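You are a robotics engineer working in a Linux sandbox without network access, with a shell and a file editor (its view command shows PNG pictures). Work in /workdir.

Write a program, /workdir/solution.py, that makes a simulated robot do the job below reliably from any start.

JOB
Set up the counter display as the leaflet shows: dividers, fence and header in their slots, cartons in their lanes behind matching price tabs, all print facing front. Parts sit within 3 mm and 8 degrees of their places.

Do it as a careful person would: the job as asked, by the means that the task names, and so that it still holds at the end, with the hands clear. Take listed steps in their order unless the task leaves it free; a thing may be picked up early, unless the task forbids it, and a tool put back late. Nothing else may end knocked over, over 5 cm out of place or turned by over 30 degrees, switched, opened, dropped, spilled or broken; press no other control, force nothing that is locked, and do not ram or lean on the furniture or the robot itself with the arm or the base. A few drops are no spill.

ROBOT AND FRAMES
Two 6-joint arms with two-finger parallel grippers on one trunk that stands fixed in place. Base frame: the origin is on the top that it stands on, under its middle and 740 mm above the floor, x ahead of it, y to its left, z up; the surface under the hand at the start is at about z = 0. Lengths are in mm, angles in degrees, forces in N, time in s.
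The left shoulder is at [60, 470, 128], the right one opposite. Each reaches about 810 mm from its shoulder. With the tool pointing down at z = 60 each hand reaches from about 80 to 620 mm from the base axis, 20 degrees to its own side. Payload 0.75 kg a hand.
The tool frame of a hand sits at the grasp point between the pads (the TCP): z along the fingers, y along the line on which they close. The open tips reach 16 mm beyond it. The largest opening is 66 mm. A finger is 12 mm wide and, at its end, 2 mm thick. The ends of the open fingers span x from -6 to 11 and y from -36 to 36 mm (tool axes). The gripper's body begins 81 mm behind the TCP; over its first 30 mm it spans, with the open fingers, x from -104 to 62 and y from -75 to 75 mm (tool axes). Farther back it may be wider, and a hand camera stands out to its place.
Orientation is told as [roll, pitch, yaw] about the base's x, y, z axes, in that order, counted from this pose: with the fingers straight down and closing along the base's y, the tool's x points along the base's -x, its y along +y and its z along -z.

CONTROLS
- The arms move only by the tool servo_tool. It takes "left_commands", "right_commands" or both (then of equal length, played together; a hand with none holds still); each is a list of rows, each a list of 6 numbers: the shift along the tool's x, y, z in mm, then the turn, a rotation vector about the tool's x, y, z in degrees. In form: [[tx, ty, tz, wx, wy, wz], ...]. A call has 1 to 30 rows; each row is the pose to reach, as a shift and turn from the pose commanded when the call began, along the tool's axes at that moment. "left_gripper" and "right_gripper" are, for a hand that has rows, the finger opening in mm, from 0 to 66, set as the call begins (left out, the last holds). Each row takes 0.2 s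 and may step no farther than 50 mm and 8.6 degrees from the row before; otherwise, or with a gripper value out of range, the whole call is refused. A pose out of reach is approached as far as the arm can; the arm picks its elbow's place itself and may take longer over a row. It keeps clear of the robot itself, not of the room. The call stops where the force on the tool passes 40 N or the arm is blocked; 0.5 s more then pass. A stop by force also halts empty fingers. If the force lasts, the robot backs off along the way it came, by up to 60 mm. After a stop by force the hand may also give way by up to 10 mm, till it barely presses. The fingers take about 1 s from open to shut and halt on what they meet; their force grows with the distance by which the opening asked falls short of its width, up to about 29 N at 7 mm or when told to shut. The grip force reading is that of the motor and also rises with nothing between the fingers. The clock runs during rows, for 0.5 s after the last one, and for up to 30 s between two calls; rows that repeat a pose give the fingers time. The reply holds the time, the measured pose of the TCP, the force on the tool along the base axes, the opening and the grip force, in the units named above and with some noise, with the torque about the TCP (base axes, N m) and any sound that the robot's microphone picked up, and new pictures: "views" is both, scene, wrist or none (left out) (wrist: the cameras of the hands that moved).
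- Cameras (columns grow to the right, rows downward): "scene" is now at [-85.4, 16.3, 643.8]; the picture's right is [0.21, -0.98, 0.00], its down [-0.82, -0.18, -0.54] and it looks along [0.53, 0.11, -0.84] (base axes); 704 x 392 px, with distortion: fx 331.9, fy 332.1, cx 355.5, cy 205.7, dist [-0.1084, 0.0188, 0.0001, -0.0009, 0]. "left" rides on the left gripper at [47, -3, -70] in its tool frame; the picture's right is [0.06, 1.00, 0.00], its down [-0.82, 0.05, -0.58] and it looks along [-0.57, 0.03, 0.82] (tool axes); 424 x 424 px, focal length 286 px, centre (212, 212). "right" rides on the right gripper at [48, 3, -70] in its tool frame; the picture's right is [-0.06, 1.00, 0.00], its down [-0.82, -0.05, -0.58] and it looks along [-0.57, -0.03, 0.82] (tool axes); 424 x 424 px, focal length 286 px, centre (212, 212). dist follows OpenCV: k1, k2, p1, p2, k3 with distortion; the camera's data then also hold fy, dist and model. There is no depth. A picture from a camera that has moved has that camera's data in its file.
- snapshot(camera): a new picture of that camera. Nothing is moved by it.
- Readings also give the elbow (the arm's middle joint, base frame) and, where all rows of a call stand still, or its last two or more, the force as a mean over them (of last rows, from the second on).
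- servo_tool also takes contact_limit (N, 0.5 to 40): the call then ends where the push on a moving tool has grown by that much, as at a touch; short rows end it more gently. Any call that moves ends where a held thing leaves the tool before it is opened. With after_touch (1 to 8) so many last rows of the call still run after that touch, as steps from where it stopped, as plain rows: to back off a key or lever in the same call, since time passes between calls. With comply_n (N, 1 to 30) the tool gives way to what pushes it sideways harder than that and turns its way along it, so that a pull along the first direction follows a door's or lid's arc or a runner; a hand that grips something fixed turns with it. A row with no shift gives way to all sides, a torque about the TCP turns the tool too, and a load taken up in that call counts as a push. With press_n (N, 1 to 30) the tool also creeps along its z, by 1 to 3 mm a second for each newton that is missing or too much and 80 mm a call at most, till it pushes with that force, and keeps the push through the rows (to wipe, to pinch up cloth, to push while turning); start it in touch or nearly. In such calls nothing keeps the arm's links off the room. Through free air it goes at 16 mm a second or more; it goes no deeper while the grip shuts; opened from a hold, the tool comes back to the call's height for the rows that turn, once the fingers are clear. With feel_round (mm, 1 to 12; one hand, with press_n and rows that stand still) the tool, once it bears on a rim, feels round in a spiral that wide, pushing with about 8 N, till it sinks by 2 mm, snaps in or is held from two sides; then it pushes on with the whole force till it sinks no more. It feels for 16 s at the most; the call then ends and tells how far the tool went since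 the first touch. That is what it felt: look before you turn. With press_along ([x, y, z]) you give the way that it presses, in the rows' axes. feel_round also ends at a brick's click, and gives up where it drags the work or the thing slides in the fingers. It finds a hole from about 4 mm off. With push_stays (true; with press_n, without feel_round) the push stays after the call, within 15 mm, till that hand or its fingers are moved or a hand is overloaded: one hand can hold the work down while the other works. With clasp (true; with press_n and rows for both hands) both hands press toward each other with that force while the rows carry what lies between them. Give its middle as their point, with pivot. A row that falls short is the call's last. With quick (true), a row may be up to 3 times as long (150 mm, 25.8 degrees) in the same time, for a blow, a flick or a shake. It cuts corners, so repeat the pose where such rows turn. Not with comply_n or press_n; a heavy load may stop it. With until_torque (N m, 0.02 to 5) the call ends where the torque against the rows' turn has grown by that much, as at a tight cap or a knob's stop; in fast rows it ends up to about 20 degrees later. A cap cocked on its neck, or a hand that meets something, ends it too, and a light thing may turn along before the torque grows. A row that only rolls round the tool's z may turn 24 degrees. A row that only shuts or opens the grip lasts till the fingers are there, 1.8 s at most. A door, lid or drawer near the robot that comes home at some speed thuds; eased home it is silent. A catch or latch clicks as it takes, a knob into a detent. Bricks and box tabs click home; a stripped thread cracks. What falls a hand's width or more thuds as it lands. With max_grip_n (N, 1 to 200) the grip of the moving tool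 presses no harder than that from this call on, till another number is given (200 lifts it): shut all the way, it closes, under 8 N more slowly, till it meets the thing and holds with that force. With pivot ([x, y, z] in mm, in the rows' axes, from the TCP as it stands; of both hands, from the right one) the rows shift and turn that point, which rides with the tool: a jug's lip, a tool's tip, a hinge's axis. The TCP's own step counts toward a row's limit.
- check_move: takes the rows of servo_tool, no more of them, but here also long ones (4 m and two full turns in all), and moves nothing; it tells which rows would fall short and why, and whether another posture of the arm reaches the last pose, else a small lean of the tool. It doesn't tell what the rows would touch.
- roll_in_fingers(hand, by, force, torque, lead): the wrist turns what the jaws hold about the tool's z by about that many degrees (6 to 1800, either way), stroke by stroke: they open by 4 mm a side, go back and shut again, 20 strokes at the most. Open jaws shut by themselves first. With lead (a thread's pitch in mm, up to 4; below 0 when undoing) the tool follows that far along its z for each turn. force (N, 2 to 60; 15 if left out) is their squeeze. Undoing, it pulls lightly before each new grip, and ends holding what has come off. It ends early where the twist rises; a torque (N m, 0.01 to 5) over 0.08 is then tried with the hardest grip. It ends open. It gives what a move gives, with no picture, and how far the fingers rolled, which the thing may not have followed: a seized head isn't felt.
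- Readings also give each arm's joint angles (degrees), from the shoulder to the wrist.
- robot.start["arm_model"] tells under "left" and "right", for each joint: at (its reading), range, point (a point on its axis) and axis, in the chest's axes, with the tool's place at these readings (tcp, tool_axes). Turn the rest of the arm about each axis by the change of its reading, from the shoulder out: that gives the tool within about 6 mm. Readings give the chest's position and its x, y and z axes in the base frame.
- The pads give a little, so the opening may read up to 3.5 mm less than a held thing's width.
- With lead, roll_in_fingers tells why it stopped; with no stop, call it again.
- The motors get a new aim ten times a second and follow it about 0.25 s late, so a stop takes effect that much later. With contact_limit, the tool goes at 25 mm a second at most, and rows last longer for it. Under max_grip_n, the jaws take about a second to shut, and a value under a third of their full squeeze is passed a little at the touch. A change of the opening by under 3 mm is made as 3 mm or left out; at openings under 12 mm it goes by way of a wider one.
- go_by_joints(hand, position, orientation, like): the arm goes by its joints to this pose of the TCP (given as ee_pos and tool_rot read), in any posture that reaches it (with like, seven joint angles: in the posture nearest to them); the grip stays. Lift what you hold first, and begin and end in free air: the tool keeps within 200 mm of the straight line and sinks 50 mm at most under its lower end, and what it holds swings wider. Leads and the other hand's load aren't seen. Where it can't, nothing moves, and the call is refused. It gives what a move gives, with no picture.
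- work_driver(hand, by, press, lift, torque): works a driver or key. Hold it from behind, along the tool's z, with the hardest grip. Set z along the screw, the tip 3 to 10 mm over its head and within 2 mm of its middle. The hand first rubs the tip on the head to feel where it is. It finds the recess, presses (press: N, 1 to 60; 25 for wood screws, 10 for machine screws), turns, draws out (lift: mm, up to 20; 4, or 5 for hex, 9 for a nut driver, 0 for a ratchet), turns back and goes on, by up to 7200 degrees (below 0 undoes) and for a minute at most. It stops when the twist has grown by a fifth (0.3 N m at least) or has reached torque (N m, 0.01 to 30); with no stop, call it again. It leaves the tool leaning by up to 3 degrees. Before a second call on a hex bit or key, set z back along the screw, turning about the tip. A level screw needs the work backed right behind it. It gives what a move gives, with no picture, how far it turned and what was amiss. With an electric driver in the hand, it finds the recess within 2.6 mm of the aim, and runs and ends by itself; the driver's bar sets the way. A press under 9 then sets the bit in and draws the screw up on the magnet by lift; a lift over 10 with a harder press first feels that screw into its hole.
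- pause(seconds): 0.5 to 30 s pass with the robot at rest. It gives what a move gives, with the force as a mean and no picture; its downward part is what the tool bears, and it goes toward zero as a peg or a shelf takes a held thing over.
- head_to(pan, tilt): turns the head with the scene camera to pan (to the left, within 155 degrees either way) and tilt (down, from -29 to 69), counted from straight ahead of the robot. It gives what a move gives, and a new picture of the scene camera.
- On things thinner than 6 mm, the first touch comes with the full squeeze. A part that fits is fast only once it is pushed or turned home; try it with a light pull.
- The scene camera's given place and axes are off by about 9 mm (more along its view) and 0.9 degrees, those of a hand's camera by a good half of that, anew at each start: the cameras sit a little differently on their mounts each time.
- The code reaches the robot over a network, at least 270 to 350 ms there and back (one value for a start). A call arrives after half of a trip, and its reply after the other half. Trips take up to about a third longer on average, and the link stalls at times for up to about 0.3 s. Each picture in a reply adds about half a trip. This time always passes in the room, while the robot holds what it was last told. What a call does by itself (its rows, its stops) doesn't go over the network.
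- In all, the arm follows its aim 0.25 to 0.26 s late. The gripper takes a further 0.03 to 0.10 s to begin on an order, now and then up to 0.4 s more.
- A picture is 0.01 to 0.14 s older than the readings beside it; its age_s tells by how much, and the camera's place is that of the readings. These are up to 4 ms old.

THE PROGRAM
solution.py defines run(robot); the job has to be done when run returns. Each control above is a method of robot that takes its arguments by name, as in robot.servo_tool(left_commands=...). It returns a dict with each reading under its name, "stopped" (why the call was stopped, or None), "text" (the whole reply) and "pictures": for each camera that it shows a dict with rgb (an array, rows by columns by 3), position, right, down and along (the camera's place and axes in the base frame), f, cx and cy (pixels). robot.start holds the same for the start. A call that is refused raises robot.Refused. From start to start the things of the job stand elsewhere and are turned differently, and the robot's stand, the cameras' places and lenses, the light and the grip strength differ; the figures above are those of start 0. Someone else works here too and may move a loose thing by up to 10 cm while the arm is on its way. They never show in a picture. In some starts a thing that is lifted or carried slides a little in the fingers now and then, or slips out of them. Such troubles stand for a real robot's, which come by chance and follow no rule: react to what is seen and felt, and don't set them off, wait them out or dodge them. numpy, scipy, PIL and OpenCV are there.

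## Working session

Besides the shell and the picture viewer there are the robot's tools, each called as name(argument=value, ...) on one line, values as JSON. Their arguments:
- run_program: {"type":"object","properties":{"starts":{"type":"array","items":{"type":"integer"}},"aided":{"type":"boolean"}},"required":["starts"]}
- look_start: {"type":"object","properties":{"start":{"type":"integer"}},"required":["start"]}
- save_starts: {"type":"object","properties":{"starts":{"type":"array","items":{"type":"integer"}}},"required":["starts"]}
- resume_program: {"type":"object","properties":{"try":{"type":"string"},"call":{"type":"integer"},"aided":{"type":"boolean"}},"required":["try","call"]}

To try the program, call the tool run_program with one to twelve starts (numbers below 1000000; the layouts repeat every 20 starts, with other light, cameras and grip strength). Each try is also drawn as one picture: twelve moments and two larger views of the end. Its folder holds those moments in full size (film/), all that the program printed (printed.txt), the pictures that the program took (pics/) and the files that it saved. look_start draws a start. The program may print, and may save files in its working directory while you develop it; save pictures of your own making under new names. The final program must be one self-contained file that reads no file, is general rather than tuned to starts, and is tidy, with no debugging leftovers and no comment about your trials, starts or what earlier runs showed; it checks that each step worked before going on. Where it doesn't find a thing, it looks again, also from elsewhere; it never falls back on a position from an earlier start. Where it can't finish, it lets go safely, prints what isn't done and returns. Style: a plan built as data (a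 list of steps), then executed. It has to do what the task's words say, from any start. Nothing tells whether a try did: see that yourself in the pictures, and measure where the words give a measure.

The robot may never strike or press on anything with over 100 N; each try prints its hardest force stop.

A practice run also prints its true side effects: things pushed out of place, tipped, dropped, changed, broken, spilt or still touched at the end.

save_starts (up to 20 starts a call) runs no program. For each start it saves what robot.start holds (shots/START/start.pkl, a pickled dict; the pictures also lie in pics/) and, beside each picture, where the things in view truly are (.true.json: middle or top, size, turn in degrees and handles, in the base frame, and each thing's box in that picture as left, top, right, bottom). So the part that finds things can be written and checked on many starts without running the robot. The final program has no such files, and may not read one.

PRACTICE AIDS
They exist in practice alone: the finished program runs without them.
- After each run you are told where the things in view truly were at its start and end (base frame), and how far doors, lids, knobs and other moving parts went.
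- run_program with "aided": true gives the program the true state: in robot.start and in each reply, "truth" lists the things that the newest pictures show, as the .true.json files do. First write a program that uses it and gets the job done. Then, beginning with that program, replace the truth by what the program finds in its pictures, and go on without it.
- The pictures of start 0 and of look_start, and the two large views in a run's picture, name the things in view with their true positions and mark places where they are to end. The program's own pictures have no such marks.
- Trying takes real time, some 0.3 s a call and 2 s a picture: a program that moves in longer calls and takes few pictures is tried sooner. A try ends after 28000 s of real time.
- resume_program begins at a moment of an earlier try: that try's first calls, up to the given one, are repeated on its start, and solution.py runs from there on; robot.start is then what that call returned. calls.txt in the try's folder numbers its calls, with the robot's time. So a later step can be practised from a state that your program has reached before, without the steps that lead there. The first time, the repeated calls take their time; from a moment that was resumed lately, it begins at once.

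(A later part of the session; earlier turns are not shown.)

```bash
cd /workdir; ls; wc -l src/*; cat build.sh; cat src/f_work.py
```

```text
build.sh
dev
pics
runs
shots
solution.py
src
src_016
start0
   131 src/a_job.py
   141 src/b_shapes.py
   232 src/c_vision.py
   241 src/d_find.py
   289 src/e_arm.py
   903 src/f_work.py
    93 src/z_dev.py
  2030 total
#!/bin/bash
# build.sh [final] [extra python]
cd /workdir
if [ "$1" = final ]; then cat src/[a-y]_*.py > solution.py; else cat src/[a-z]_*.py > solution.py; echo "$1" >> solution.py; fi
python -c "import ast;ast.parse(open('solution.py').read())" && wc -l solution.py
# ---------------------------------------------------------------------------------------------------------- work

# A leg carries a part with one arm and one grip (the tool's pose in the part's frame) to a stop: a step of the plan,
# a pose in which the part waits, or None for the other hand.
Leg = namedtuple('Leg', 'part arm grip stop cost')
SURVEY_ORDER = (HEADER, STRAWS, PEGS, LIGHTS, FENCE, DIVIDER, TEAL_TAB, PURPLE_TAB, ORANGE_TAB)
CARTON_GRIP, EDGE_GRIP = 6, 12  # N
RELAY, CROSSWISE = 30, 45  # the costs of a further leg, and of taking a carton by its front and back
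RIGHTING_SPOTS = ((170, 0), (200, 170), (200, -170), (330, 250), (330, -250))
PASSING_POSES = [shift(240, 0, 205) @ turn('z', yaw + back) @ turn('y', lean)
                 for yaw in (90, 110, 70) for back in (0, 180) for lean in (35, -35)]
# The narrow and the wide fit of a thin part: when first seen in the fingers, later on, and standing free in its slot.
SLID = (16, 1.3), 0, (16, 1.3), 0, (24, 1.5), 0
FIRST_FITS = (((4, 1.5, 3, 0.5, 3, 1.5), ((4, 2), (2.1, 0.7), (4, 2), 0, (6, 3), (2, 1))),
              ((10, 1.5, 10, 0.5, 10, 1.5), SLID))
HELD_FITS = ((4, 0.7, 3, 0.2, 3, 0.3), None), ((10, 0.7, 10, 0.2, 10, 0.3), SLID)
FREE_FITS = ((2, 2, 2, 2, 2, 2), None), ((2, 4, 8, 10, 2, 2), (0, (3, 1), (10, 1), (16, 2), 0, 0))
TRIES = 16  # legs and setbacks for one step
GATE_TRIES = 8
ROBOT_BOXES = [(-160, 45, -45, 45, 0, 700, 'black'), (-40, 140, 390, 550, 0, 160, 'black'),
               (-40, 140, -550, -390, 0, 160, 'black')]


def leaned(yaw, tilt):
    """The tool pointing down, turned by yaw, with its fingers swung by tilt away from its camera."""
    return turn('z', yaw) @ turn('y', -tilt) @ DOWN


def reaching(height, turned):
    """The tool, turned as given, with its pads over the origin and its fingertips down at a height."""
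    tips, middle = apply(turned, np.array([(-3, 0, 16), (9, 0, 16)])), apply(turned, np.array([3, 0, 8]))
    return shift(-middle[0], -middle[1], height - tips[:, 2].min()) @ turned


def grips(part, pose):
    """The ways to take a part by the face that is on top in a pose, each with its cost."""
    level = levelling(pose)
    top = part.half @ np.abs(level[:3, 2])
    yaws = {90: 0, -90: 0} if part.thin else {0: 0, 180: 0, 90: CROSSWISE, -90: CROSSWISE}
    for yaw, tilt, sign in itertools.product(yaws, (0, 10, 20, 30, 38, 45, 52), (1, -1)):
        yield (level @ reaching(top - part.kind.bite, leaned(yaw, sign * tilt)),
               yaws[yaw] + 0.3 * tilt + 2 * max(0, tilt - 38))


def edge_grips(part):
    """The ways to pinch a thin part that lies flat by two edges, so that the middle of its top edge stays free."""
    face = turn('y', np.copysign(90, part.pose[2, 0]))
    ways = ((0, 0), (180, 0)) if part.kind.size[1] < OPEN else itertools.product((90, -90), (48, -48, 62, -62))
    grips = (shift(0, along, 0) @ face @ reaching(1, leaned(yaw, 0)) for yaw, along in ways)
    return [grip for grip in grips if width_in(part, grip) < OPEN]


def level_grips(part):
    """The ways to pinch a fallen thin part by any two edges with the fingertips level, each with its cost."""
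    for axis, sign, share, tilt in itertools.product((1, 2), (1, -1), (0, 0.4, -0.4, 0.75, -0.75), (0, 20, -20)):
        across = sign * part.half[axis] * part.pose[:3, axis]
        x, y, z = part.pose[:3, 3] + share * part.half[3 - axis] * part.pose[:3, 3 - axis]
        turned = leaned(np.degrees(np.arctan2(-across[0], across[1])), tilt)
        if part.kind.size[axis] < OPEN:
            yield (inv(part.pose) @ shift(x, y, 0) @ reaching(z - abs(across[2]) + 1, turned),
                   8 * abs(share) + 0.2 * abs(tilt))


def is_by_edges(part, grip):
    return part.thin and width_in(part, grip) > min(part.kind.size)


def cheapest(legs):
    return min(legs, key=lambda leg: leg.cost, default=None)


def space_between(part, other):
    return part.distance(apply(other.pose, other.shell), 100)


def standing_ranges(part):
    """How far to search for a part that stands upright."""
    return (12, 1.2), (12, 1.2), 0, 0, 0, (3, 1) if max(part.kind.size) > 100 else (40, 4)


def shows_print(part, grip):
    """Whether the hand's camera looks down on the print on a carton's top in this grip."""
    return not part.thin and grip[2, 2] < -0.7 and grip[2, 0] > -0.4


def backed(tool, distance):
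    """A pose above a tool's, as straight above as it can be without a shift along the line on which it closes."""
    way = (0, 0, 1) - tool[:3, 1] * tool[2, 1]
    return shift(*distance * way / norm(way)) @ tool


def sways(part, grip, size):
    """Turns about the wrist that sway a part's foot by size, across and along."""
    foot = apply(inv(grip), part.half * (0, 0, -1)) - WRIST
    return [np.degrees(share * size * np.cross(foot, grip[axis, :3]) / (foot @ foot)) for axis, share in enumerate((1, 0.8))]


class Workshop:
    """What is known of the room, and the work that the two arms do in it."""

    def __init__(self, robot):
        self.robot = robot
        self.arms = [Arm(robot, side) for side in ('left', 'right')]
        somewhere = shift(330, 0, FLOOR)
        self.tray, self.board, self.table, self.leaflet = (
            Body(boxes, somewhere) for boxes in (tray_boxes(), BOARD_BOXES, TABLE_BOXES, LEAFLET_BOXES))
        self.trunk = Body(ROBOT_BOXES, np.eye(4))
        self.racks, self.loose, self.placed = [], [], {}
        self.head_pose, self.head_white = None, None
        self.ready = False
        self.leg = None  # the one under way
        self.setbacks = 0  # in the present step
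        self.misses = []  # the tool's poses for the attempts to pick something up since the last one that worked

    def other(self, arm):
        return self.arms[1 - self.arms.index(arm)]

    def things(self):
        return [self.table, self.board, self.tray, *self.racks, *self.loose, *self.placed.values()]

    def obstacles(self, but=None):
        return [body for body in self.things() if body is not but] + [self.leaflet, self.trunk]

    def neighbours(self, part):
        return [body for body in self.obstacles(part) if body not in (self.table, self.board)]

    def scene(self, arm):
        """All that an arm's camera may see."""
        return self.things() + self.other(arm).bodies()

    def ground(self, point):
        """Height of what lies under a point; None outside the work area."""
        x, y, _ = apply(inv(self.tray.pose), point)
        if not (-330 < x < BOARD[1] + 45 and -600 < y < 600):
            return None
        if -112 < x < 92 and abs(y) < 108:
            return FLOOR
        return MAT if BOARD[0] < x < BOARD[1] and BOARD[2] < y < BOARD[3] else 0

    def resting(self, part, spot, turned=np.eye(4)):
        """The pose in which a part, turned as given, touches the ground at a spot."""
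        ground = self.ground(np.r_[spot[:2], 0]) or 0
        return shift(*spot[:2], ground + np.abs(turned[2, :3]) @ part.half) @ turn_of(turned)

    def pose_of(self, stop):
        if not isinstance(stop, Step):
            return stop
        return self.tray.pose @ shift(stop.x, stop.y, stop.kind.size[2] / 2) @ turn('z', stop.yaw)

    def tray_in(self, view, doubt, ranges=None):
        """Where a view shows the tray, and how well."""
        tray = Body(tray_boxes(), self.tray.pose)
        bodies = [tray if body is self.tray else body for body in self.things()]
        fit = fit_body(tray, [view], bodies, tray.pose, (doubt, doubt, 0.01, 0.01, 0.01, doubt / 2), ranges)
        return tray.pose, fit

    def move_tray(self, pose):
        """Takes note that the tray has slid, with all that stands in it."""
        x, y, _, _, _, yaw = six(inv(self.tray.pose) @ pose)
        change = self.tray.pose @ shift(x, y, 0) @ turn('z', yaw) @ inv(self.tray.pose)
        for body in [self.tray, *self.placed.values(), *filter(self.in_tray, self.lying_about())]:
            body.pose = motion(six(change @ body.pose))

    def in_tray(self, part):
        return self.ground(part.pose[:3, 3]) == FLOOR

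    def lying_about(self, kind=None):
        """The loose parts that no hand holds."""
        return [part for part in self.loose if kind in (None, part.kind) and not self.holder(part)]

    def holder(self, part):
        return next((arm for arm in self.arms if arm.load is part), None)

    def travel(self, arm, goal, **options):
        arm.travel(goal, self.obstacles(arm.load) + self.other(arm).bodies(), **options)

    def has_room(self, arm, goal, margin, gap=OPEN):
        """Whether the hand reaches a pose and keeps clear of everything there."""
        angles, other = arm.solve(goal), self.other(arm)
        obstacles = self.obstacles() + (other.bodies() if other.load else [])
        return angles is not None and clearance(arm.points(angles, gap), obstacles, margin) >= margin

    def park(self, arm):
        goal = shift(260, -420 * arm.inward, 240) @ DOWN
        if apart(arm.tool(), goal)[0] > 30:
            self.travel(arm, goal, least=-20)

    def make_way(self, arm, part=None):
        """Parks the other arm, unless it holds out the part."""
        if not (part and self.other(arm).load is part):
            self.park(self.other(arm))

    # Getting to know the room

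    def prepare(self):
        for arm in self.arms:
            high = arm.raised(arm.angles, max(240, arm.reading[2, 3]))
            arm.move([high, arm.solve(shift(260, -420 * arm.inward, 240) @ DOWN)], 40, ease=True,
                     **{arm.side + '_gripper': OPEN})
        self.find_tray()
        self.look_around()
        for arm in self.arms:
            self.calibrate(arm)
            self.park(arm)
        self.ready = True

    def find_tray(self):
        x, _, z = self.robot.start['pictures']['scene']['position']
        tilt = np.degrees(np.arctan2(z, 330 - x))
        furniture = [self.table, self.board, self.tray]
        for pan, more in ((0, 0), (0, 8), (20, 0), (-20, 0)):
            picture = self.robot.head_to(pan=pan, tilt=float(min(tilt + more, 68)))['pictures']['scene']
            view, middle = View(picture, camera_pose(picture)), shift(330, 0, FLOOR)
            for body in furniture:
                body.pose = middle
            move = search([view], lambda seen: seen.edges(furniture, [self.tray], 4), middle,
                          ((200, 6), (280, 6), 0, 0, 0, (24, 4)))
            for body in furniture + [self.leaflet]:
                body.pose = move @ middle
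            if fit_camera(view, furniture, [self.tray], view.pose, (9, 9, 12, 1, 1, 1)).share > 0.6:
                self.head_pose, self.head_white = view.pose, self.white_in(view)
                return
        raise Setback('the tray was not found')

    def white_in(self, view):
        return np.median(view.read(view.image, view.project(apply(self.tray.pose, grid((45, 5), (70, 5), 0)))[0]), 0)

    def head_view(self):
        view = View(self.robot.snapshot(camera='scene')['pictures']['scene'], self.head_pose)
        hide(view, [body for arm in self.arms for body in arm.bodies()], 6)
        return view

    def look_around(self):
        """Clears the head camera's view, and brings what is known up to date with its picture."""
        for arm in sorted(self.arms, key=lambda arm: arm.tool()[1, 3] * arm.inward):
            self.park(arm)
        view = self.head_view()
        hide(view, [arm.load for arm in self.arms if arm.load], 6)
        pose, fit = self.tray_in(view, 3)
        if fit.share < 0.45:
            far, wide = self.tray_in(view, 50, ((110, 4), (110, 4), 0, 0, 0, (20, 4)))
            pose, fit = (far, wide) if wide.share > fit.share + 0.2 else (pose, fit)
        if fit.share > 0.45 and max(apart(pose, self.tray.pose)) > 3:
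            self.move_tray(pose)
        self.survey(view, self.head_white, anew=True)

    def lacking(self, kind):
        known = self.loose + list(self.placed.values())
        return sum(step.kind is kind for step in PLAN) - sum(part.kind is kind for part in known)

    def forget(self, part):
        self.loose.remove(part)
        self.unrack(part)

    def unrack(self, part):
        """Drops the rack in which a part was thought to stand."""
        self.racks, part.rack = [rack for rack in self.racks if rack is not part.rack], None

    def survey(self, view, white, anew=False):
        """Adds the loose parts that a view shows and that aren't known; anew, it also doubts the known ones."""
        masks = colour_masks(view, white)
        mat = np.array([(x, y, MAT - FLOOR) for x in BOARD[:2] for y in BOARD[2:]]) * (0.98, 0.98, 1)
        masks['white'] &= outline(view, apply(self.board.pose, mat))
        masks['white'] &= ~outline(view, apply(self.tray.pose, self.tray.shell), 2)
        for kind in SURVEY_ORDER:
            former = [part for part in self.lying_about(kind) if anew and not self.in_tray(part)]
            known = [part for part in self.loose + list(self.placed.values())
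                     if part not in former and kind.colour in (part.kind.colour, 'white')]
            found = find_parts(view, masks, kind, known, self.ground, self.lacking(kind) + len(former))
            new = [part for part in found if all(apart(part.pose, old.pose)[0] > 10 for old in former)]
            unseen = {old: absence(view, masks, self.things(), old) * (kind is not DIVIDER) for old in former
                      if all(apart(part.pose, old.pose)[0] > 10 for part in found)}
            for old in sorted(unseen, key=unseen.get, reverse=True):
                if unseen[old] > 0.35 or len(new) > self.lacking(kind):
                    self.forget(old)
            for part in new[:self.lacking(kind)]:
                self.add(part, view)

    def add(self, part, view):
        if part.kind is DIVIDER and part.pose[1, 0] < 0:
            part.pose = part.pose @ turn('z', 180)
        self.loose.append(part)
        part.doubted = self.ready
        if max(part.kind.size) > 50:
            fit_body(part, [view], self.things(), part.pose, (5, 5, 0.01, 0.01, 0.01, 6))
        if part.thin:
            part.rack = Body(rack_boxes(part), part.pose)
            self.racks.append(part.rack)

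    def calibrate(self, arm):
        """Learns an arm's errors from pictures of the tray taken in many postures."""
        postures = ((60, 0, 0, 250), (90, 15, 0, 220), (115, 0, 10, 230), (75, -18, 0, 210), (45, 28, 0, 230),
                    (30, 0, -15, 200), (0, 12, -20, 230), (-20, -5, -10, 220), (55, 5, 20, 190))
        shots = []
< truncated lines 318-623 >
... by its edges to the other hand, which takes it by its faces."""
        part, taker = giver.load, self.other(giver)
        self.park(taker)
        self.hold_out(giver)
        if part.marks and giver.grip[0, 2] < 0:  # its print was underneath
            view = self.look_at(taker, part, turn_of(part.pose @ leaned(0, 0)))
            name_faces(part, [(view, colour_masks(view, taker.white))], self.scene(taker))
            giver.grip = inv(part.pose) @ giver.tool()
            if part.pose[2, 2] < 0:
                self.park(taker)
                self.hold_out(giver)
        leg = self.plan_leg(part, step)
        if not leg:
            raise Setback(f'the {part.kind.name} cannot be taken over')
        self.pick(leg)

    # Putting it in its place

    def watch(self, watcher, part, poses, angles):
        """Takes the free hand to where its camera best sees a part at the last of its poses, held at these angles."""
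        worker = self.other(watcher)
        ghosts = [Part(part.kind, pose) for pose in poses]
        busy = self.obstacles(part) + ghosts + [body for q in angles for body in worker.bodies(q)]
        bodies = [body for body in self.things() if body is not part] + [ghosts[-1]] + worker.bodies(angles[-1])
        point = 0.7 * poses[-1][:3, 3] + 0.3 * self.tray.pose[:3, 3]
        best = (0, None)
        for yaw, tilt, distance in itertools.product((10, 30, 50, 70), (5, 20, 35), (220, 260, 310, 370)):
            goal = watcher.aimed(leaned(yaw * watcher.inward, tilt), point, distance)
            q = watcher.solve(goal)
            if q is None or goal[2, 3] < 100 or clearance(watcher.points(q, OPEN), busy, 25) < 25:
                continue
            view = watcher.view(self.robot.start['pictures'][watcher.side], q)
            edges = view.edges(bodies, [ghosts[-1]], 3.5)
            slopes = view.slopes(edges, poses[-1])
            spread = inv(slopes.T @ slopes + np.eye(6)).diagonal()
            toward = apply(inv(poses[-1]), view.pose[:3, 3])
            facing = min(abs(toward[0]) / norm(toward), 0.45)
            merit = facing ** 2 / (spread @ (1, 1, 0.3, *np.radians(part.half[[2, 2, 1]]) ** 2))
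            best = max(best, (merit, goal), key=lambda option: option[0])
        if best[1] is None:
            raise Setback(f'no view of the place of the {part.kind.name}')
        self.travel(watcher, best[1], **{watcher.side + '_gripper': OPEN})

    def face_on(self, part):
        """Corrects how far left or right the fence or the header is by the head camera: the hands look along them."""
        if part.kind in (FENCE, HEADER):
            view, before = self.head_view(), part.pose
            fit_camera(view, self.things(), [self.tray], self.tray.pose, (3, 3, 0.01, 0.01, 0.01, 0.5))
            if fit_body(part, [view], self.things(), part.pose, (0.01, 4, 0.01, 0.01, 0.01, 0.01)).share < 0.4:
                part.pose = before

    def fit_thin(self, part, views, watcher, frame, narrow, wide):
        """Corrects a thin part's pose by both arms' views: by a narrow fit or, where that is poor, a wide one.

        Each fit is a sigma and ranges. Gives the shares of its edges and of its face that look as they should.
        """
        plain = partial(plainness, views[watcher], colour_masks(views[watcher], watcher.white), self.things(), part)
        refit, expected = partial(fit_body, part, list(views.values()), self.things(), frame), part.pose
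        fit = refit(*narrow)
        if fit.share < 0.6:
            near, merit = part.pose, fit.share * plain()[0]
            part.pose = expected
            far = refit(*wide)
            if far.share * plain()[0] > merit + 0.08 and far.count > 1.15 * fit.count:
                fit = far
            else:
                part.pose = near if fit.share > 0.3 else expected
        self.face_on(part)
        return fit.share, plain()[0]

    def measure(self, arm, fits=HELD_FITS):
        """Corrects the pose of the part in an arm's fingers: a carton by its print, a thin part by both cameras."""
        part, watcher = arm.load, self.other(arm)
        views = {camera: self.sight(camera) for camera in ([arm, watcher] if part.thin else [arm])}
        part.pose = expected = arm.tool() @ inv(arm.grip)
        if part.thin:
            share = max(self.fit_thin(part, views, watcher, arm.tool(), *fits))
        else:
            share = fit_print(part, views[arm], arm.tool(), (10, 1, 10, 1, 10, 1),
                              ((12, 3), 0, (16, 4), 0, (24, 8), 0)).share
        if share < 0.4:
            part.pose, part.doubted = expected, True
            raise Setback(f'the {part.kind.name} has shifted in the fingers')
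        arm.grip = inv(part.pose) @ arm.tool()

    def end_heights(self, part):
        """How high over the tray's floor a part's foot reaches at its -y end and at its +y end."""
        return apply(inv(self.tray.pose) @ part.pose, part.corners[::2])[:, 2].reshape(2, 2).max(0)

    def over(self, step, height, aside):
        """A pose above a step's place, and off it along the tray's x."""
        return self.tray.pose @ shift(aside, 0, height) @ inv(self.tray.pose) @ self.pose_of(step)

    def pass_gate(self, arm, step, rim, aside):
        """Eases the held part down past a rim; where only one end went in, the next try is nearer to that end."""
        part, along = arm.load, 0
        for attempt in range(GATE_TRIES):
            arm.settle(self.over(step, rim + 3, aside) @ shift(0, along, 0) @ arm.grip, 0.8, 3)
            for depth in (7.5, 11.5):
                goal = self.over(step, rim - depth, aside) @ shift(0, along, 0) @ arm.grip
                if part.thin or attempt:
                    arm.feel(goal, *sways(part, arm.grip, min(3, 1.8 + 0.4 * attempt)))
                else:
                    arm.glide(goal, 1, free=False)
                self.measure(arm)
                ends = self.end_heights(part)
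                if ends.max() < rim - 3.5 and apart(part.pose, self.pose_of(step))[1] < 6:
                    return
                if np.ptp(ends) > 3.5 or arm.force[2] > 4:
                    break
            if part.thin and np.ptp(ends) > 3.5:
                along = np.clip(along + np.sign(ends[0] - ends[1]), -3, 3)
            arm.glide(up(arm.tool(), max(2, rim + 6 - ends.min())), free=False)
            self.measure(arm)
        raise Setback(f'the {part.kind.name} would not go in')

    def insert(self, arm, step):
        part, (rim, aside) = arm.load, step.gates[0]
        self.travel(arm, self.over(step, rim + 16, aside) @ arm.grip)
        if part.thin:
            poses = [self.over(step, height, aside) for height in (85, 0, rim + 6)]
            angles = [arm.raised(arm.angles, (pose @ arm.grip)[2, 3]) for pose in poses]
            self.watch(self.other(arm), part, poses, angles)
        arm.glide(self.over(step, rim + 8, aside) @ arm.grip)
        self.measure(arm, FIRST_FITS)
        for rim, next_aside in step.gates:
            if next_aside != aside:
                arm.glide(self.over(step, rim + 7, aside) @ arm.grip)
            aside = next_aside
            self.pass_gate(arm, step, rim, aside)
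        if not part.thin:
            arm.glide(self.over(step, 4, aside) @ arm.grip)
            arm.settle(self.over(step, 3, 0) @ arm.grip, 0.6, 3)
        arm.glide(self.over(step, -1.5 if part.thin else -0.5, 0) @ arm.grip, 1.5, free=False)
        self.measure(arm)
        if self.end_heights(part).max() > (5.5 if part.thin else 8):
            raise Setback(f'the {part.kind.name} did not go all the way down')

    def set_down(self, arm, target):
        self.travel(arm, up(target, 25) @ arm.grip)
        if arm.load.prints:
            with suppress(Setback):
                self.measure(arm)
        arm.glide(up(target, 6) @ arm.grip)
        arm.glide(up(target, -1.5) @ arm.grip, 1.5, free=False)

    def let_go(self, arm, away=None):
        """Opens the fingers and draws back to a pose, or straight up."""
        part, arm.load = arm.load, None
        arm.set_gap(min(OPEN, width_in(part, arm.grip) + 12), rows=2)
        arm.glide(up(arm.tool(), part.kind.bite + 20) if away is None else away, 6, free=False)

    def check(self, arm, part, step):
        """Measures a part that stands free in the tray, and raises a setback unless it is at its place."""
        watcher = self.other(arm)
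        views = {camera: self.sight(camera) for camera in ([watcher, arm] if part.thin else [arm])}
        part.pose = place = self.pose_of(step)
        if part.thin:
            share = self.fit_thin(part, views, watcher, place, *FREE_FITS)[0]
        else:
            share = fit_print(part, views[arm], place, (5, 3, 8, 0.2, 0.2, 3), ((9, 3), (6, 3), (12, 4), 0, 0, 0)).share
        if share < (0.42 if part.thin else 0.5):
            part.pose, part.doubted = place, True
            raise Setback(f'the {part.kind.name} could not be made out in its place')
        if not self.is_at(part, step):
            raise Setback(f'the {part.kind.name} is off its place')

    def is_at(self, part, step):
        distance, angle = apart(part.pose, self.pose_of(step))
        return distance < (3.5 if part.thin else 2.4) and angle < 6

    # The plan's steps

    def hunt(self, kind):
        """Looks from above with the hands for a part that the head doesn't see."""
        for arm, x, y in itertools.product(self.arms, (-90, 20, 130), (60, 190, 320)):
            spot = apply(self.tray.pose, np.array([x, -y * arm.inward, 0]))
            goals = (arm.aimed(leaned(0, tilt), spot, 270) for tilt in (-25, -10, 5))
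            goal = next((goal for goal in goals if self.has_room(arm, goal, 20)), None)
            if goal is not None:
                self.make_way(arm)
                self.travel(arm, goal, **{arm.side + '_gripper': OPEN})
                self.survey(arm.view(arm.picture()), arm.white)
                if self.lying_about(kind):
                    return
        raise Setback(f'no {kind.name} was found')

    def take(self, step):
        """Picks up a part for a step, or one that is in the way, unless a close look finds the step done."""
        if not self.lying_about(step.kind):
            self.hunt(step.kind)
        for part in self.lying_about():
            if part.doubted and (part.kind is step.kind or not part.thin):
                self.inspect(part)
                if part.thin and self.is_at(part, step):
                    return self.accept(part, step)
        standing = [part for part in self.lying_about(step.kind) if not self.has_fallen(part)]
        for part in filter(self.has_fallen, self.lying_about()):
            if not part.thin:
                return self.pick(self.righting_leg(part))
            if part.kind is step.kind and (self.in_tray(part) or not standing):
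                return self.pick(self.lifting_leg(part))
        leg = self.choose_leg(sorted(standing, key=lambda part: apart(part.pose, self.pose_of(step))[0]), step)
        if leg.part.kind is step.kind and not leg.part.faced:
            self.read_print(leg.arm, leg.part)
            leg = self.choose_leg([leg.part], step)
        if leg.part.kind is step.kind and self.is_at(leg.part, step):
            self.look_at(leg.arm, leg.part, turn_of(leg.part.pose @ leg.grip))
            if self.is_at(leg.part, step):
                return self.accept(leg.part, step)
        self.pick(leg)

    def accept(self, part, step):
        self.loose.remove(part)
        self.placed[step], self.setbacks = part, 0

    def deliver(self, leg, step):
        if leg.stop is None:
            self.hand_over(leg.arm, step)
        elif isinstance(leg.stop, Step):
            self.insert(leg.arm, leg.stop)
            self.let_go(leg.arm)
            self.check(leg.arm, leg.part, leg.stop)
        else:
            self.set_down(leg.arm, leg.stop)
            self.let_go(leg.arm)
        if leg.stop is step:
            self.accept(leg.part, step)

    def advance(self, step):
        """Carries a part one leg toward the step's place."""
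        self.look_around()
        if not any(arm.load for arm in self.arms):
            self.take(step)
        if any(arm.load for arm in self.arms):
            self.deliver(self.leg, step)

    def put_aside(self, arm):
        part = arm.load
        posture = DOWN @ inv(arm.grip) if is_by_edges(part, arm.grip) else levelling(part.pose).T
        pose = self.aside(arm, part, arm.grip, posture, part.pose[:2, 3])
        if pose is not None:
            self.set_down(arm, pose)
        self.let_go(arm)

    def withdraw(self, arm):
        """Opens empty fingers a little, and brings the hand straight up into free air."""
        if not arm.load and arm.gap < OPEN - 4:
            with suppress(Setback):
                arm.set_gap(min(OPEN, arm.gap + 12), rows=2)
                arm.glide(backed(arm.tool(), 30), 8, free=False)
        if arm.tool()[2, 3] < 200:
            arm.move([arm.raised(arm.angles, arm.tool()[2, 3] + rise) for rise in (20, 40, 60)], 8, free=False)

    def recover(self, setback):
        """Frees the hands; a carton, or a thin part that isn't held as it should be, is put aside to be taken afresh."""
        self.setbacks += 1
        if isinstance(setback, Slip):
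            part = setback.part
            part.pose, part.doubted = self.resting(part, part.pose[:3, 3], part.pose), True
        for arm in sorted(self.arms, key=lambda arm: bool(arm.load)):
            try:
                self.withdraw(arm)
                if arm.load and (not arm.load.thin or arm.load.doubted and arm.load.kind is not HEADER):
                    self.put_aside(arm)
            except Slip as slip:
                self.recover(slip)
            except Setback as further:
                print(further)

    def work(self, plan):
        """Does the steps in their order; stops at one that fails time and again."""
        tries = Counter()
        while True:
            step = next((step for step in plan if step not in self.placed), None)
            tries[step] += 1
            if step is None or tries[step] > TRIES:
                return
            try:
                if not self.ready:
                    self.prepare()
                self.advance(step)
            except Setback as setback:
                print(f'{setback}; trying again')
                self.recover(setback)

    def finish(self):
        """Leaves the hands empty and clear."""
        for arm in self.arms:
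            with suppress(Setback):
                if arm.load:
                    self.put_aside(arm)
        for arm in sorted(self.arms, key=lambda arm: arm.tool()[1, 3] * arm.inward):
            with suppress(Setback):
                self.park(arm)


def run(robot):
    shop = Workshop(robot)
    shop.work(PLAN)
    shop.finish()
    for step in PLAN:
        if step not in shop.placed:
            print(f'Not done: the {step.kind.name} at x = {step.x}, y = {step.y} in the tray.')
```

```bash
cd /workdir; sed -n 255,580p src/f_work.py
```

```text
    def unrack(self, part):
        """Drops the rack in which a part was thought to stand."""
        self.racks, part.rack = [rack for rack in self.racks if rack is not part.rack], None

    def survey(self, view, white, anew=False):
        """Adds the loose parts that a view shows and that aren't known; anew, it also doubts the known ones."""
        masks = colour_masks(view, white)
        mat = np.array([(x, y, MAT - FLOOR) for x in BOARD[:2] for y in BOARD[2:]]) * (0.98, 0.98, 1)
        masks['white'] &= outline(view, apply(self.board.pose, mat))
        masks['white'] &= ~outline(view, apply(self.tray.pose, self.tray.shell), 2)
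        for kind in SURVEY_ORDER:
            former = [part for part in self.lying_about(kind) if anew and not self.in_tray(part)]
            known = [part for part in self.loose + list(self.placed.values())
                     if part not in former and kind.colour in (part.kind.colour, 'white')]
            found = find_parts(view, masks, kind, known, self.ground, self.lacking(kind) + len(former))
            new = [part for part in found if all(apart(part.pose, old.pose)[0] > 10 for old in former)]
            unseen = {old: absence(view, masks, self.things(), old) * (kind is not DIVIDER) for old in former
                      if all(apart(part.pose, old.pose)[0] > 10 for part in found)}
            for old in sorted(unseen, key=unseen.get, reverse=True):
                if unseen[old] > 0.35 or len(new) > self.lacking(kind):
                    self.forget(old)
            for part in new[:self.lacking(kind)]:
                self.add(part, view)

    def add(self, part, view):
        if part.kind is DIVIDER and part.pose[1, 0] < 0:
            part.pose = part.pose @ turn('z', 180)
        self.loose.append(part)
        part.doubted = self.ready
        if max(part.kind.size) > 50:
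            fit_body(part, [view], self.things(), part.pose, (5, 5, 0.01, 0.01, 0.01, 6))
        if part.thin:
            part.rack = Body(rack_boxes(part), part.pose)
            self.racks.append(part.rack)

    def calibrate(self, arm):
        """Learns an arm's errors from pictures of the tray taken in many postures."""
        postures = ((60, 0, 0, 250), (90, 15, 0, 220), (115, 0, 10, 230), (75, -18, 0, 210), (45, 28, 0, 230),
                    (30, 0, -15, 200), (0, 12, -20, 230), (-20, -5, -10, 220), (55, 5, 20, 190))
        shots = []
        for yaw, tilt, roll, distance in postures:
            turned = turn('z', yaw * arm.inward) @ turn('x', -roll * arm.inward) @ leaned(0, tilt)
            for aside in (25, 60, 95):
                goal = arm.aimed(turned, apply(self.tray.pose, np.array([-10, -aside * arm.inward, 0])), distance)
                if self.has_room(arm, goal, 35):
                    self.travel(arm, goal, margin=35)
                    shots.append((arm.picture(), arm.angles))
                    break
        arm.mount = fit_mount([picture for picture, _ in shots], arm.gap, arm.mount)
        for picture, angles in shots + shots:
            if any(angles is sighting[0] for sighting in arm.sightings):
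                continue
            view = arm.view(picture, angles)
            wide = 4 if arm.sightings else 12
            ranges = (0, 0, (2 * wide, wide), (wide, 0.65), (wide, 0.65), (0.7 * wide, 2.7))
            fit = fit_camera(view, self.things(), [self.tray], view.pose @ inv(arm.mount), (20, 20, 20, 6, 6, 6), ranges)
            if fit.share > 0.5:
                arm.learn(angles, view.pose @ inv(arm.mount), fit.information)
                arm.white = self.white_in(view) if arm.white is None else arm.white
        if len(arm.sightings) < 3:
            raise Setback(f'the {arm.side} camera could not make out the tray')

    def sight(self, arm):
        """A view of an arm's camera near the tray; it corrects the arm's model or, at rest, the tray's pose."""
        view = arm.view(arm.picture())
        hide(view, self.other(arm).bodies(), 2)
        expected = view.pose
        fit = fit_camera(view, self.things(), [self.tray], arm.tool(), (1.2, 1.2, 1.2, 0.3, 0.3, 0.3))
        if fit.share < 0.4 or fit.count < 25:
            view.pose = expected
        elif np.abs(arm.angles - arm.sightings[-1][0]).max() < 0.1:
            view.pose = expected
            self.move_tray(self.tray_in(view, 1)[0])
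        else:
            arm.learn(arm.angles, view.pose @ inv(arm.mount), fit.information)
        return view

    # Planning

    def effort(self, arm, part, grip, pose, rise, more=()):
        """How awkward it is to have the part at a pose with a grip and to lift it from there; inf if impossible."""
        low, high = arm.solve(pose @ grip), arm.solve(up(pose @ grip, rise))
        if low is None or high is None:
            return np.inf
        room = clearance(arm.points(low, min(OPEN, width_in(part, grip) + 10)), [*self.obstacles(part), *more], 10)
        if room < 0.5:
            return np.inf
        strain = 0.8 * max(0, 55 - high[2]) + 0.3 * max(0, abs(low[5]) - 110) + 0.3 * max(0, low[2] - 135)
        return 2 * (10 - room) + strain + 12 * sum(max(apart(pose @ grip, miss)) < 12 for miss in self.misses)

    def best_leg(self, part, start, stop):
        best = Leg(part, None, None, stop, np.inf)
        end, holder = self.pose_of(stop), start is part.pose and self.holder(part)
        arms, busy = ([self.other(holder)], holder.bodies()) if holder else (self.arms, [])
        for (grip, cost), arm in itertools.product(grips(part, start), arms):
            if (end @ grip)[2, 2] > -0.6 or isinstance(stop, Step) and not (part.thin or shows_print(part, grip)):
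                continue
            for pose, rise, more in ((end, 60, []), (start, 50, busy)):
                cost += self.effort(arm, part, grip, pose, rise, more) if cost < best.cost else 0
            if cost < best.cost:
                best = Leg(part, arm, grip, stop, cost)
        return best if best.arm else None

    def spots(self, part, near, margin=30, turned=np.eye(4)):
        """Where a part can stand clear of all else, on the mat or before the board; the nearest first."""
        others, corners = self.neighbours(part), apply(turn_of(turned), part.corners)
        for spot in sorted(grid((200, 10), (440, 20), 0) + (320, 0, 0), key=lambda spot: norm(spot[:2] - near)):
            heights = {self.ground(spot + corner * max(1.25, margin / 24)) for corner in corners}
            in_front = heights == {0} and spot[0] < self.board.pose[0, 3] and abs(spot[1]) < 250
            if heights == {MAT} or in_front and part.kind is not DIVIDER:  # white doesn't show against the table
                if clearance(apply(self.resting(part, spot, turned), part.shell), others, margin) >= margin:
                    yield spot

    def aside(self, arm, part, grip, posture, near):
        """A pose clear of all else in which an arm can leave a part that it holds in a posture, or None."""
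        square = turn('z', np.degrees(np.arctan2(posture[0, 1], posture[1, 1]))) @ posture
        for margin, yaw in itertools.product((50, 30, 15) if part.thin else (30, 15), (0, 180, 90, -90)):
            turned = turn('z', yaw) @ square
            for spot in itertools.islice(self.spots(part, near, margin, turned), 0, 40, 4):
                if self.effort(arm, part, grip, self.resting(part, spot, turned), 30) < np.inf:
                    return self.resting(part, spot, turned)
        return None

    def rests(self, part):
        """Where a part can wait between two legs: the free slots that fit it, or spots near to both arms."""
        if part.thin:
            return [step for step in PLAN + [SPARE_SLOT] if step.kind.size == part.kind.size and step not in self.placed]
        return [self.resting(part, spot) for spot in itertools.islice(self.spots(part, (170, 0)), 0, 20, 5)]

    def plan_leg(self, part, step):
        """The next leg on a part's way to its place: the last one if one arm can well do it, else one to a rest."""
        direct = self.best_leg(part, part.pose, step)
        options = [direct] if direct else []
        for rest in self.rests(part) if not direct or direct.cost > RELAY else []:
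            onward = rest is not step and self.best_leg(part, self.pose_of(rest), step)
            leg = onward and self.best_leg(part, part.pose, rest)
            if leg and apart(self.pose_of(rest), part.pose)[0] > 10:
                options.append(leg._replace(cost=leg.cost + onward.cost + RELAY))
        return cheapest(options)

    def clearing_legs(self, part):
        """Legs that take aside a carton which stands too close to a part."""
        for other in sorted(self.lying_about(), key=partial(space_between, part)):
            if other is not part and not other.thin and space_between(part, other) < 45 and not self.has_fallen(other):
                spots = (spot for spot in self.spots(other, other.pose[:2, 3]) if part.distance(spot[None], 110) == 110)
                for spot in itertools.islice(spots, 0, 30, 3):
                    yield self.best_leg(other, other.pose, self.resting(other, spot))

    def choose_leg(self, parts, step):
        legs = itertools.chain((self.plan_leg(part, step) for part in parts), *map(self.clearing_legs, parts))
        leg = next(filter(None, legs), None)
        if not leg:
            raise Setback(f'no way to grip the {step.kind.name}')
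        return leg

    def righting_leg(self, part):
        """A leg that stands a fallen carton up, lays it where another leg can do that, or else makes room for it."""
        def legs(start, spots, postures):
            return filter(None, (self.best_leg(part, start, self.resting(part, spot, posture))
                                 for spot in spots for posture in postures))

        def with_onward(leg):
            onward = cheapest(legs(leg.stop, [leg.stop[:3, 3]], upright))
            return leg._replace(cost=leg.cost + (onward.cost if onward else 500))

        upright, lying, overturned = (QUARTER_TURNS[QUARTER_TURNS[:, 2, 2] == z] for z in (1, 0, -1))
        for margin in (50, 30, 15):
            free = [spot for near in RIGHTING_SPOTS for spot in itertools.islice(self.spots(part, near, margin), 1)]
            leg = (cheapest(legs(part.pose, free, upright)) or cheapest(map(with_onward, legs(part.pose, free, lying)))
                   or cheapest(legs(part.pose, free, overturned)))
            if leg:
                return leg
        return self.room_leg(part)

    def lifting_leg(self, part):
        """A leg that pinches a fallen thin part, for the other hand or to lay it in the open; else one that makes room."""
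        ways = [(grip, None, 0) for grip in edge_grips(part)]
        ways += [(grip, part.pose, 12 + cost) for grip, cost in level_grips(part)]
        legs = [Leg(part, arm, grip, stop, cost + self.effort(arm, part, grip, part.pose, 50))
                for grip, stop, cost in ways for arm in self.arms]
        for leg in sorted((leg for leg in legs if leg.cost < np.inf), key=lambda leg: leg.cost)[:6]:
            if leg.stop is None:
                return leg
            stop = self.aside(leg.arm, part, leg.grip, part.pose, RIGHTING_SPOTS[0])
            if stop is not None:
                return leg._replace(stop=stop)
        return self.room_leg(part)

    def room_leg(self, part):
        """A leg that takes a carton away from beside a fallen part, even one that was in its place."""
        for step, other in list(self.placed.items()):
            if not other.thin and space_between(part, other) < 25:
                self.loose.append(self.placed.pop(step))
        leg = next(filter(None, self.clearing_legs(part)), None)
        if not leg:
            raise Setback(f'no way to grip the fallen {part.kind.name}')
        return leg

    # Taking a part

    def locate(self, part, view, arm, sigma, ranges=None):
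        """Corrects a loose part's pose by a view, and tells whether the view shows it well enough for that."""
        before, frame, bodies = part.pose, part.pose @ levelling(part.pose), self.scene(arm)
        rating = None if part.thin else partial(plainness, view, colour_masks(view, arm.white), bodies, part)
        if part.prints:
            seen = fit_print(part, view, frame, sigma, [r and (r[0], 2.5 * r[1]) for r in ranges or (0,) * 6]).share > 0.4
        else:
            fit = fit_body(part, [view], bodies, frame, sigma, ranges, rating)
            least = 1.25 - rating()[0] if rating else 0.4 if ranges else 0.33
            seen = fit.count >= 15 and fit.share > min(least, 0.8 if ranges else 0.5)  # glare may hide its colour
        part.pose = part.pose if seen else before
        if part.rack:
            part.rack.pose = part.pose
        return seen

    def lose(self, part):
        """Gives up a part's pose: one in the tray is inspected first, any other is searched for anew."""
        if not self.holder(part) and (part.doubted or not self.in_tray(part)):
            self.forget(part)
        part.doubted = True
        raise Setback(f'the {part.kind.name} is not where it was')

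    def look_at(self, arm, part, turned):
        """Goes to where a camera has a good view of a part, and corrects the part's pose by it."""
        self.make_way(arm, part)
        top = part.pose[:3, 3] + (0, 0, max(part.height() - 12, 0))
        nearest = max(150, 1.15 * max(part.kind.size[:2]))
        goals = (arm.aimed(turned @ turn('y', -lean) @ turn('x', roll), top, nearest + more)
                 for lean in (0, -12, 12, -24, 24, -36, -48) for more in (0, 30, 60, 100, -20)
                 for roll in ((18, -18) if part.thin else (0,)))
        goals = list(itertools.islice((goal for goal in goals if self.has_room(arm, goal, 20)), 3))
        if not goals:
            raise Setback(f'no view of the {part.kind.name}')
        self.travel(arm, goals[self.setbacks % len(goals)], **{arm.side + '_gripper': OPEN})
        view = arm.view(arm.picture())
        sigma = (10, 10, 0.5, 0.5, 2.5 if part.thin else 0.5, 10)  # a thin part leans in its slot
        ranges = standing_ranges(part)
        if self.holder(part):
            sigma, ranges = (5, 5, 5, 3, 3, 3), ((7.2, 1.2), (7.2, 1.2), (7.2, 1.2), (4, 4), 0, (4, 4))
        if not self.locate(part, view, arm, sigma, ranges):
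            self.lose(part)
        return view

    def looks_at(self, middle):
        """Views of a point from all the sides that the cameras reach, each with its colour masks."""
        looks = {}
        for arm in sorted(self.arms, key=lambda arm: middle[1] * arm.inward):
            for yaw in range(-150, 180, 60):
                goals = (arm.aimed(leaned(yaw, tilt), middle, distance) for tilt in (10, -5, -20) for distance in (250, 210))
                goal = None if yaw in looks else next((goal for goal in goals if self.has_room(arm, goal, 40)), None)
                if goal is not None:
                    self.make_way(arm)
                    self.travel(arm, goal, margin=35, **{arm.side + '_gripper': OPEN})
                    view = arm.view(arm.picture())
                    looks[yaw] = view, colour_masks(view, arm.white)
        return list(looks.values())

    def inspect(self, part):
        """Finds out how a part lies that may have toppled."""
        looks, before = self.looks_at(part.pose[:3, 3]), part.pose
        views = [view for view, _ in looks]
        if len(looks) < 2:
            self.lose(part)
        if not part.thin or fit_body(part, views, self.things(), before, (10, 10, 3, 3, 3, 10),
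                                     standing_ranges(part)).share < 0.5:
            self.unrack(part)
            part.pose = before
            share = fit_fallen(part, looks, [body for body in self.things() if body is not part])
            if part.thin:
                share = 0.15 + fit_body(part, views, self.things(), part.pose, (4, 4, 4, 6, 6, 6)).share
            if share < 0.5:
                self.lose(part)
        name_faces(part, looks, self.things())
        part.doubted, part.faced, part.prints = False, True, None
        level = part.pose @ levelling(part.pose)
        flat = turn('z', np.degrees(np.arctan2(level[1, 0], level[0, 0]))) @ levelling(part.pose).T
        flat = self.resting(part, part.pose[:3, 3], flat)
        if max(apart(part.pose, flat)) < (3 if part.thin else 9):
            part.pose = flat

    def has_fallen(self, part):
        if part.thin:
            return part.pose[2, 2] < 0.75
        return part.pose[2, 2] < 0.985 or part.pose[2, 3] > self.resting(part, part.pose[:3, 3])[2, 3] + 8

    def read_print(self, arm, part):
        """Finds out which way a part's print faces."""
        for yaw in sorted((0, 180), key=lambda yaw: -(part.pose @ turn('z', yaw))[0, 0]):
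            view = self.look_at(arm, part, turn_of(part.pose @ leaned(yaw, 0)))
            side = print_side(view, colour_masks(view, arm.white), self.scene(arm), part)
            if side:
                part.pose, part.faced, part.prints = part.pose @ turn('z', 90 - 90 * side), True, None
                return
        raise Setback(f"the {part.kind.name}'s print could not be made out")

    def pick(self, leg):
        part, arm, grip = leg.part, leg.arm, leg.grip
        if not shows_print(part, grip):
            part.prints = None
        giver, by_edges = self.holder(part), is_by_edges(part, grip)
        fallen = self.has_fallen(part) and not giver
        self.misses.append(part.pose @ grip)
        self.make_way(arm, part)
        if not fallen:
            self.look_at(arm, part, turn_of(part.pose @ grip))
        above, opening = part.kind.bite + 14, min(OPEN, width_in(part, grip) + (9 if by_edges else 16))
        self.travel(arm, backed(part.pose @ grip, above), **{arm.side + '_gripper': max(opening, 40)})
        view = arm.view(arm.picture())
        if not self.locate(part, view, arm, (2, 2, 1, 1, 1, 2) if by_edges or giver else (1, 1, 0.3, 0.3, 0.3, 0.5)):
            if not (part.thin or fallen) or absence(view, colour_masks(view, arm.white), self.things(), part) > 0.3:
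                self.lose(part)
        if shows_print(part, grip):
            learn_print(part, view)
        if arm.gap > opening + 3:
            arm.set_gap(opening)
        arm.glide(backed(part.pose @ grip, above - 8))
        arm.settle(part.pose @ grip, 0.9)
        if by_edges:  # the fingertips go down onto what it lies on
            arm.glide(part.pose @ grip @ shift(0, 0, 6), 1, free=False)
        held = six(inv(part.pose @ grip) @ arm.tool())
        arm.set_gap(0, EDGE_GRIP if by_edges else 200 if part.thin else CARTON_GRIP, rows=8)
        if not max(1, width_in(part, grip) - 5) < arm.gap < width_in(part, grip) + 3:
            part.doubted = True
            raise Setback(f'the fingers did not close on the {part.kind.name}')
        part.pose = arm.tool() @ inv(grip @ motion(held * (1, 0, 1, 0, 1, 0)))  # the pads turn it and centre it
        if part.prints:
```

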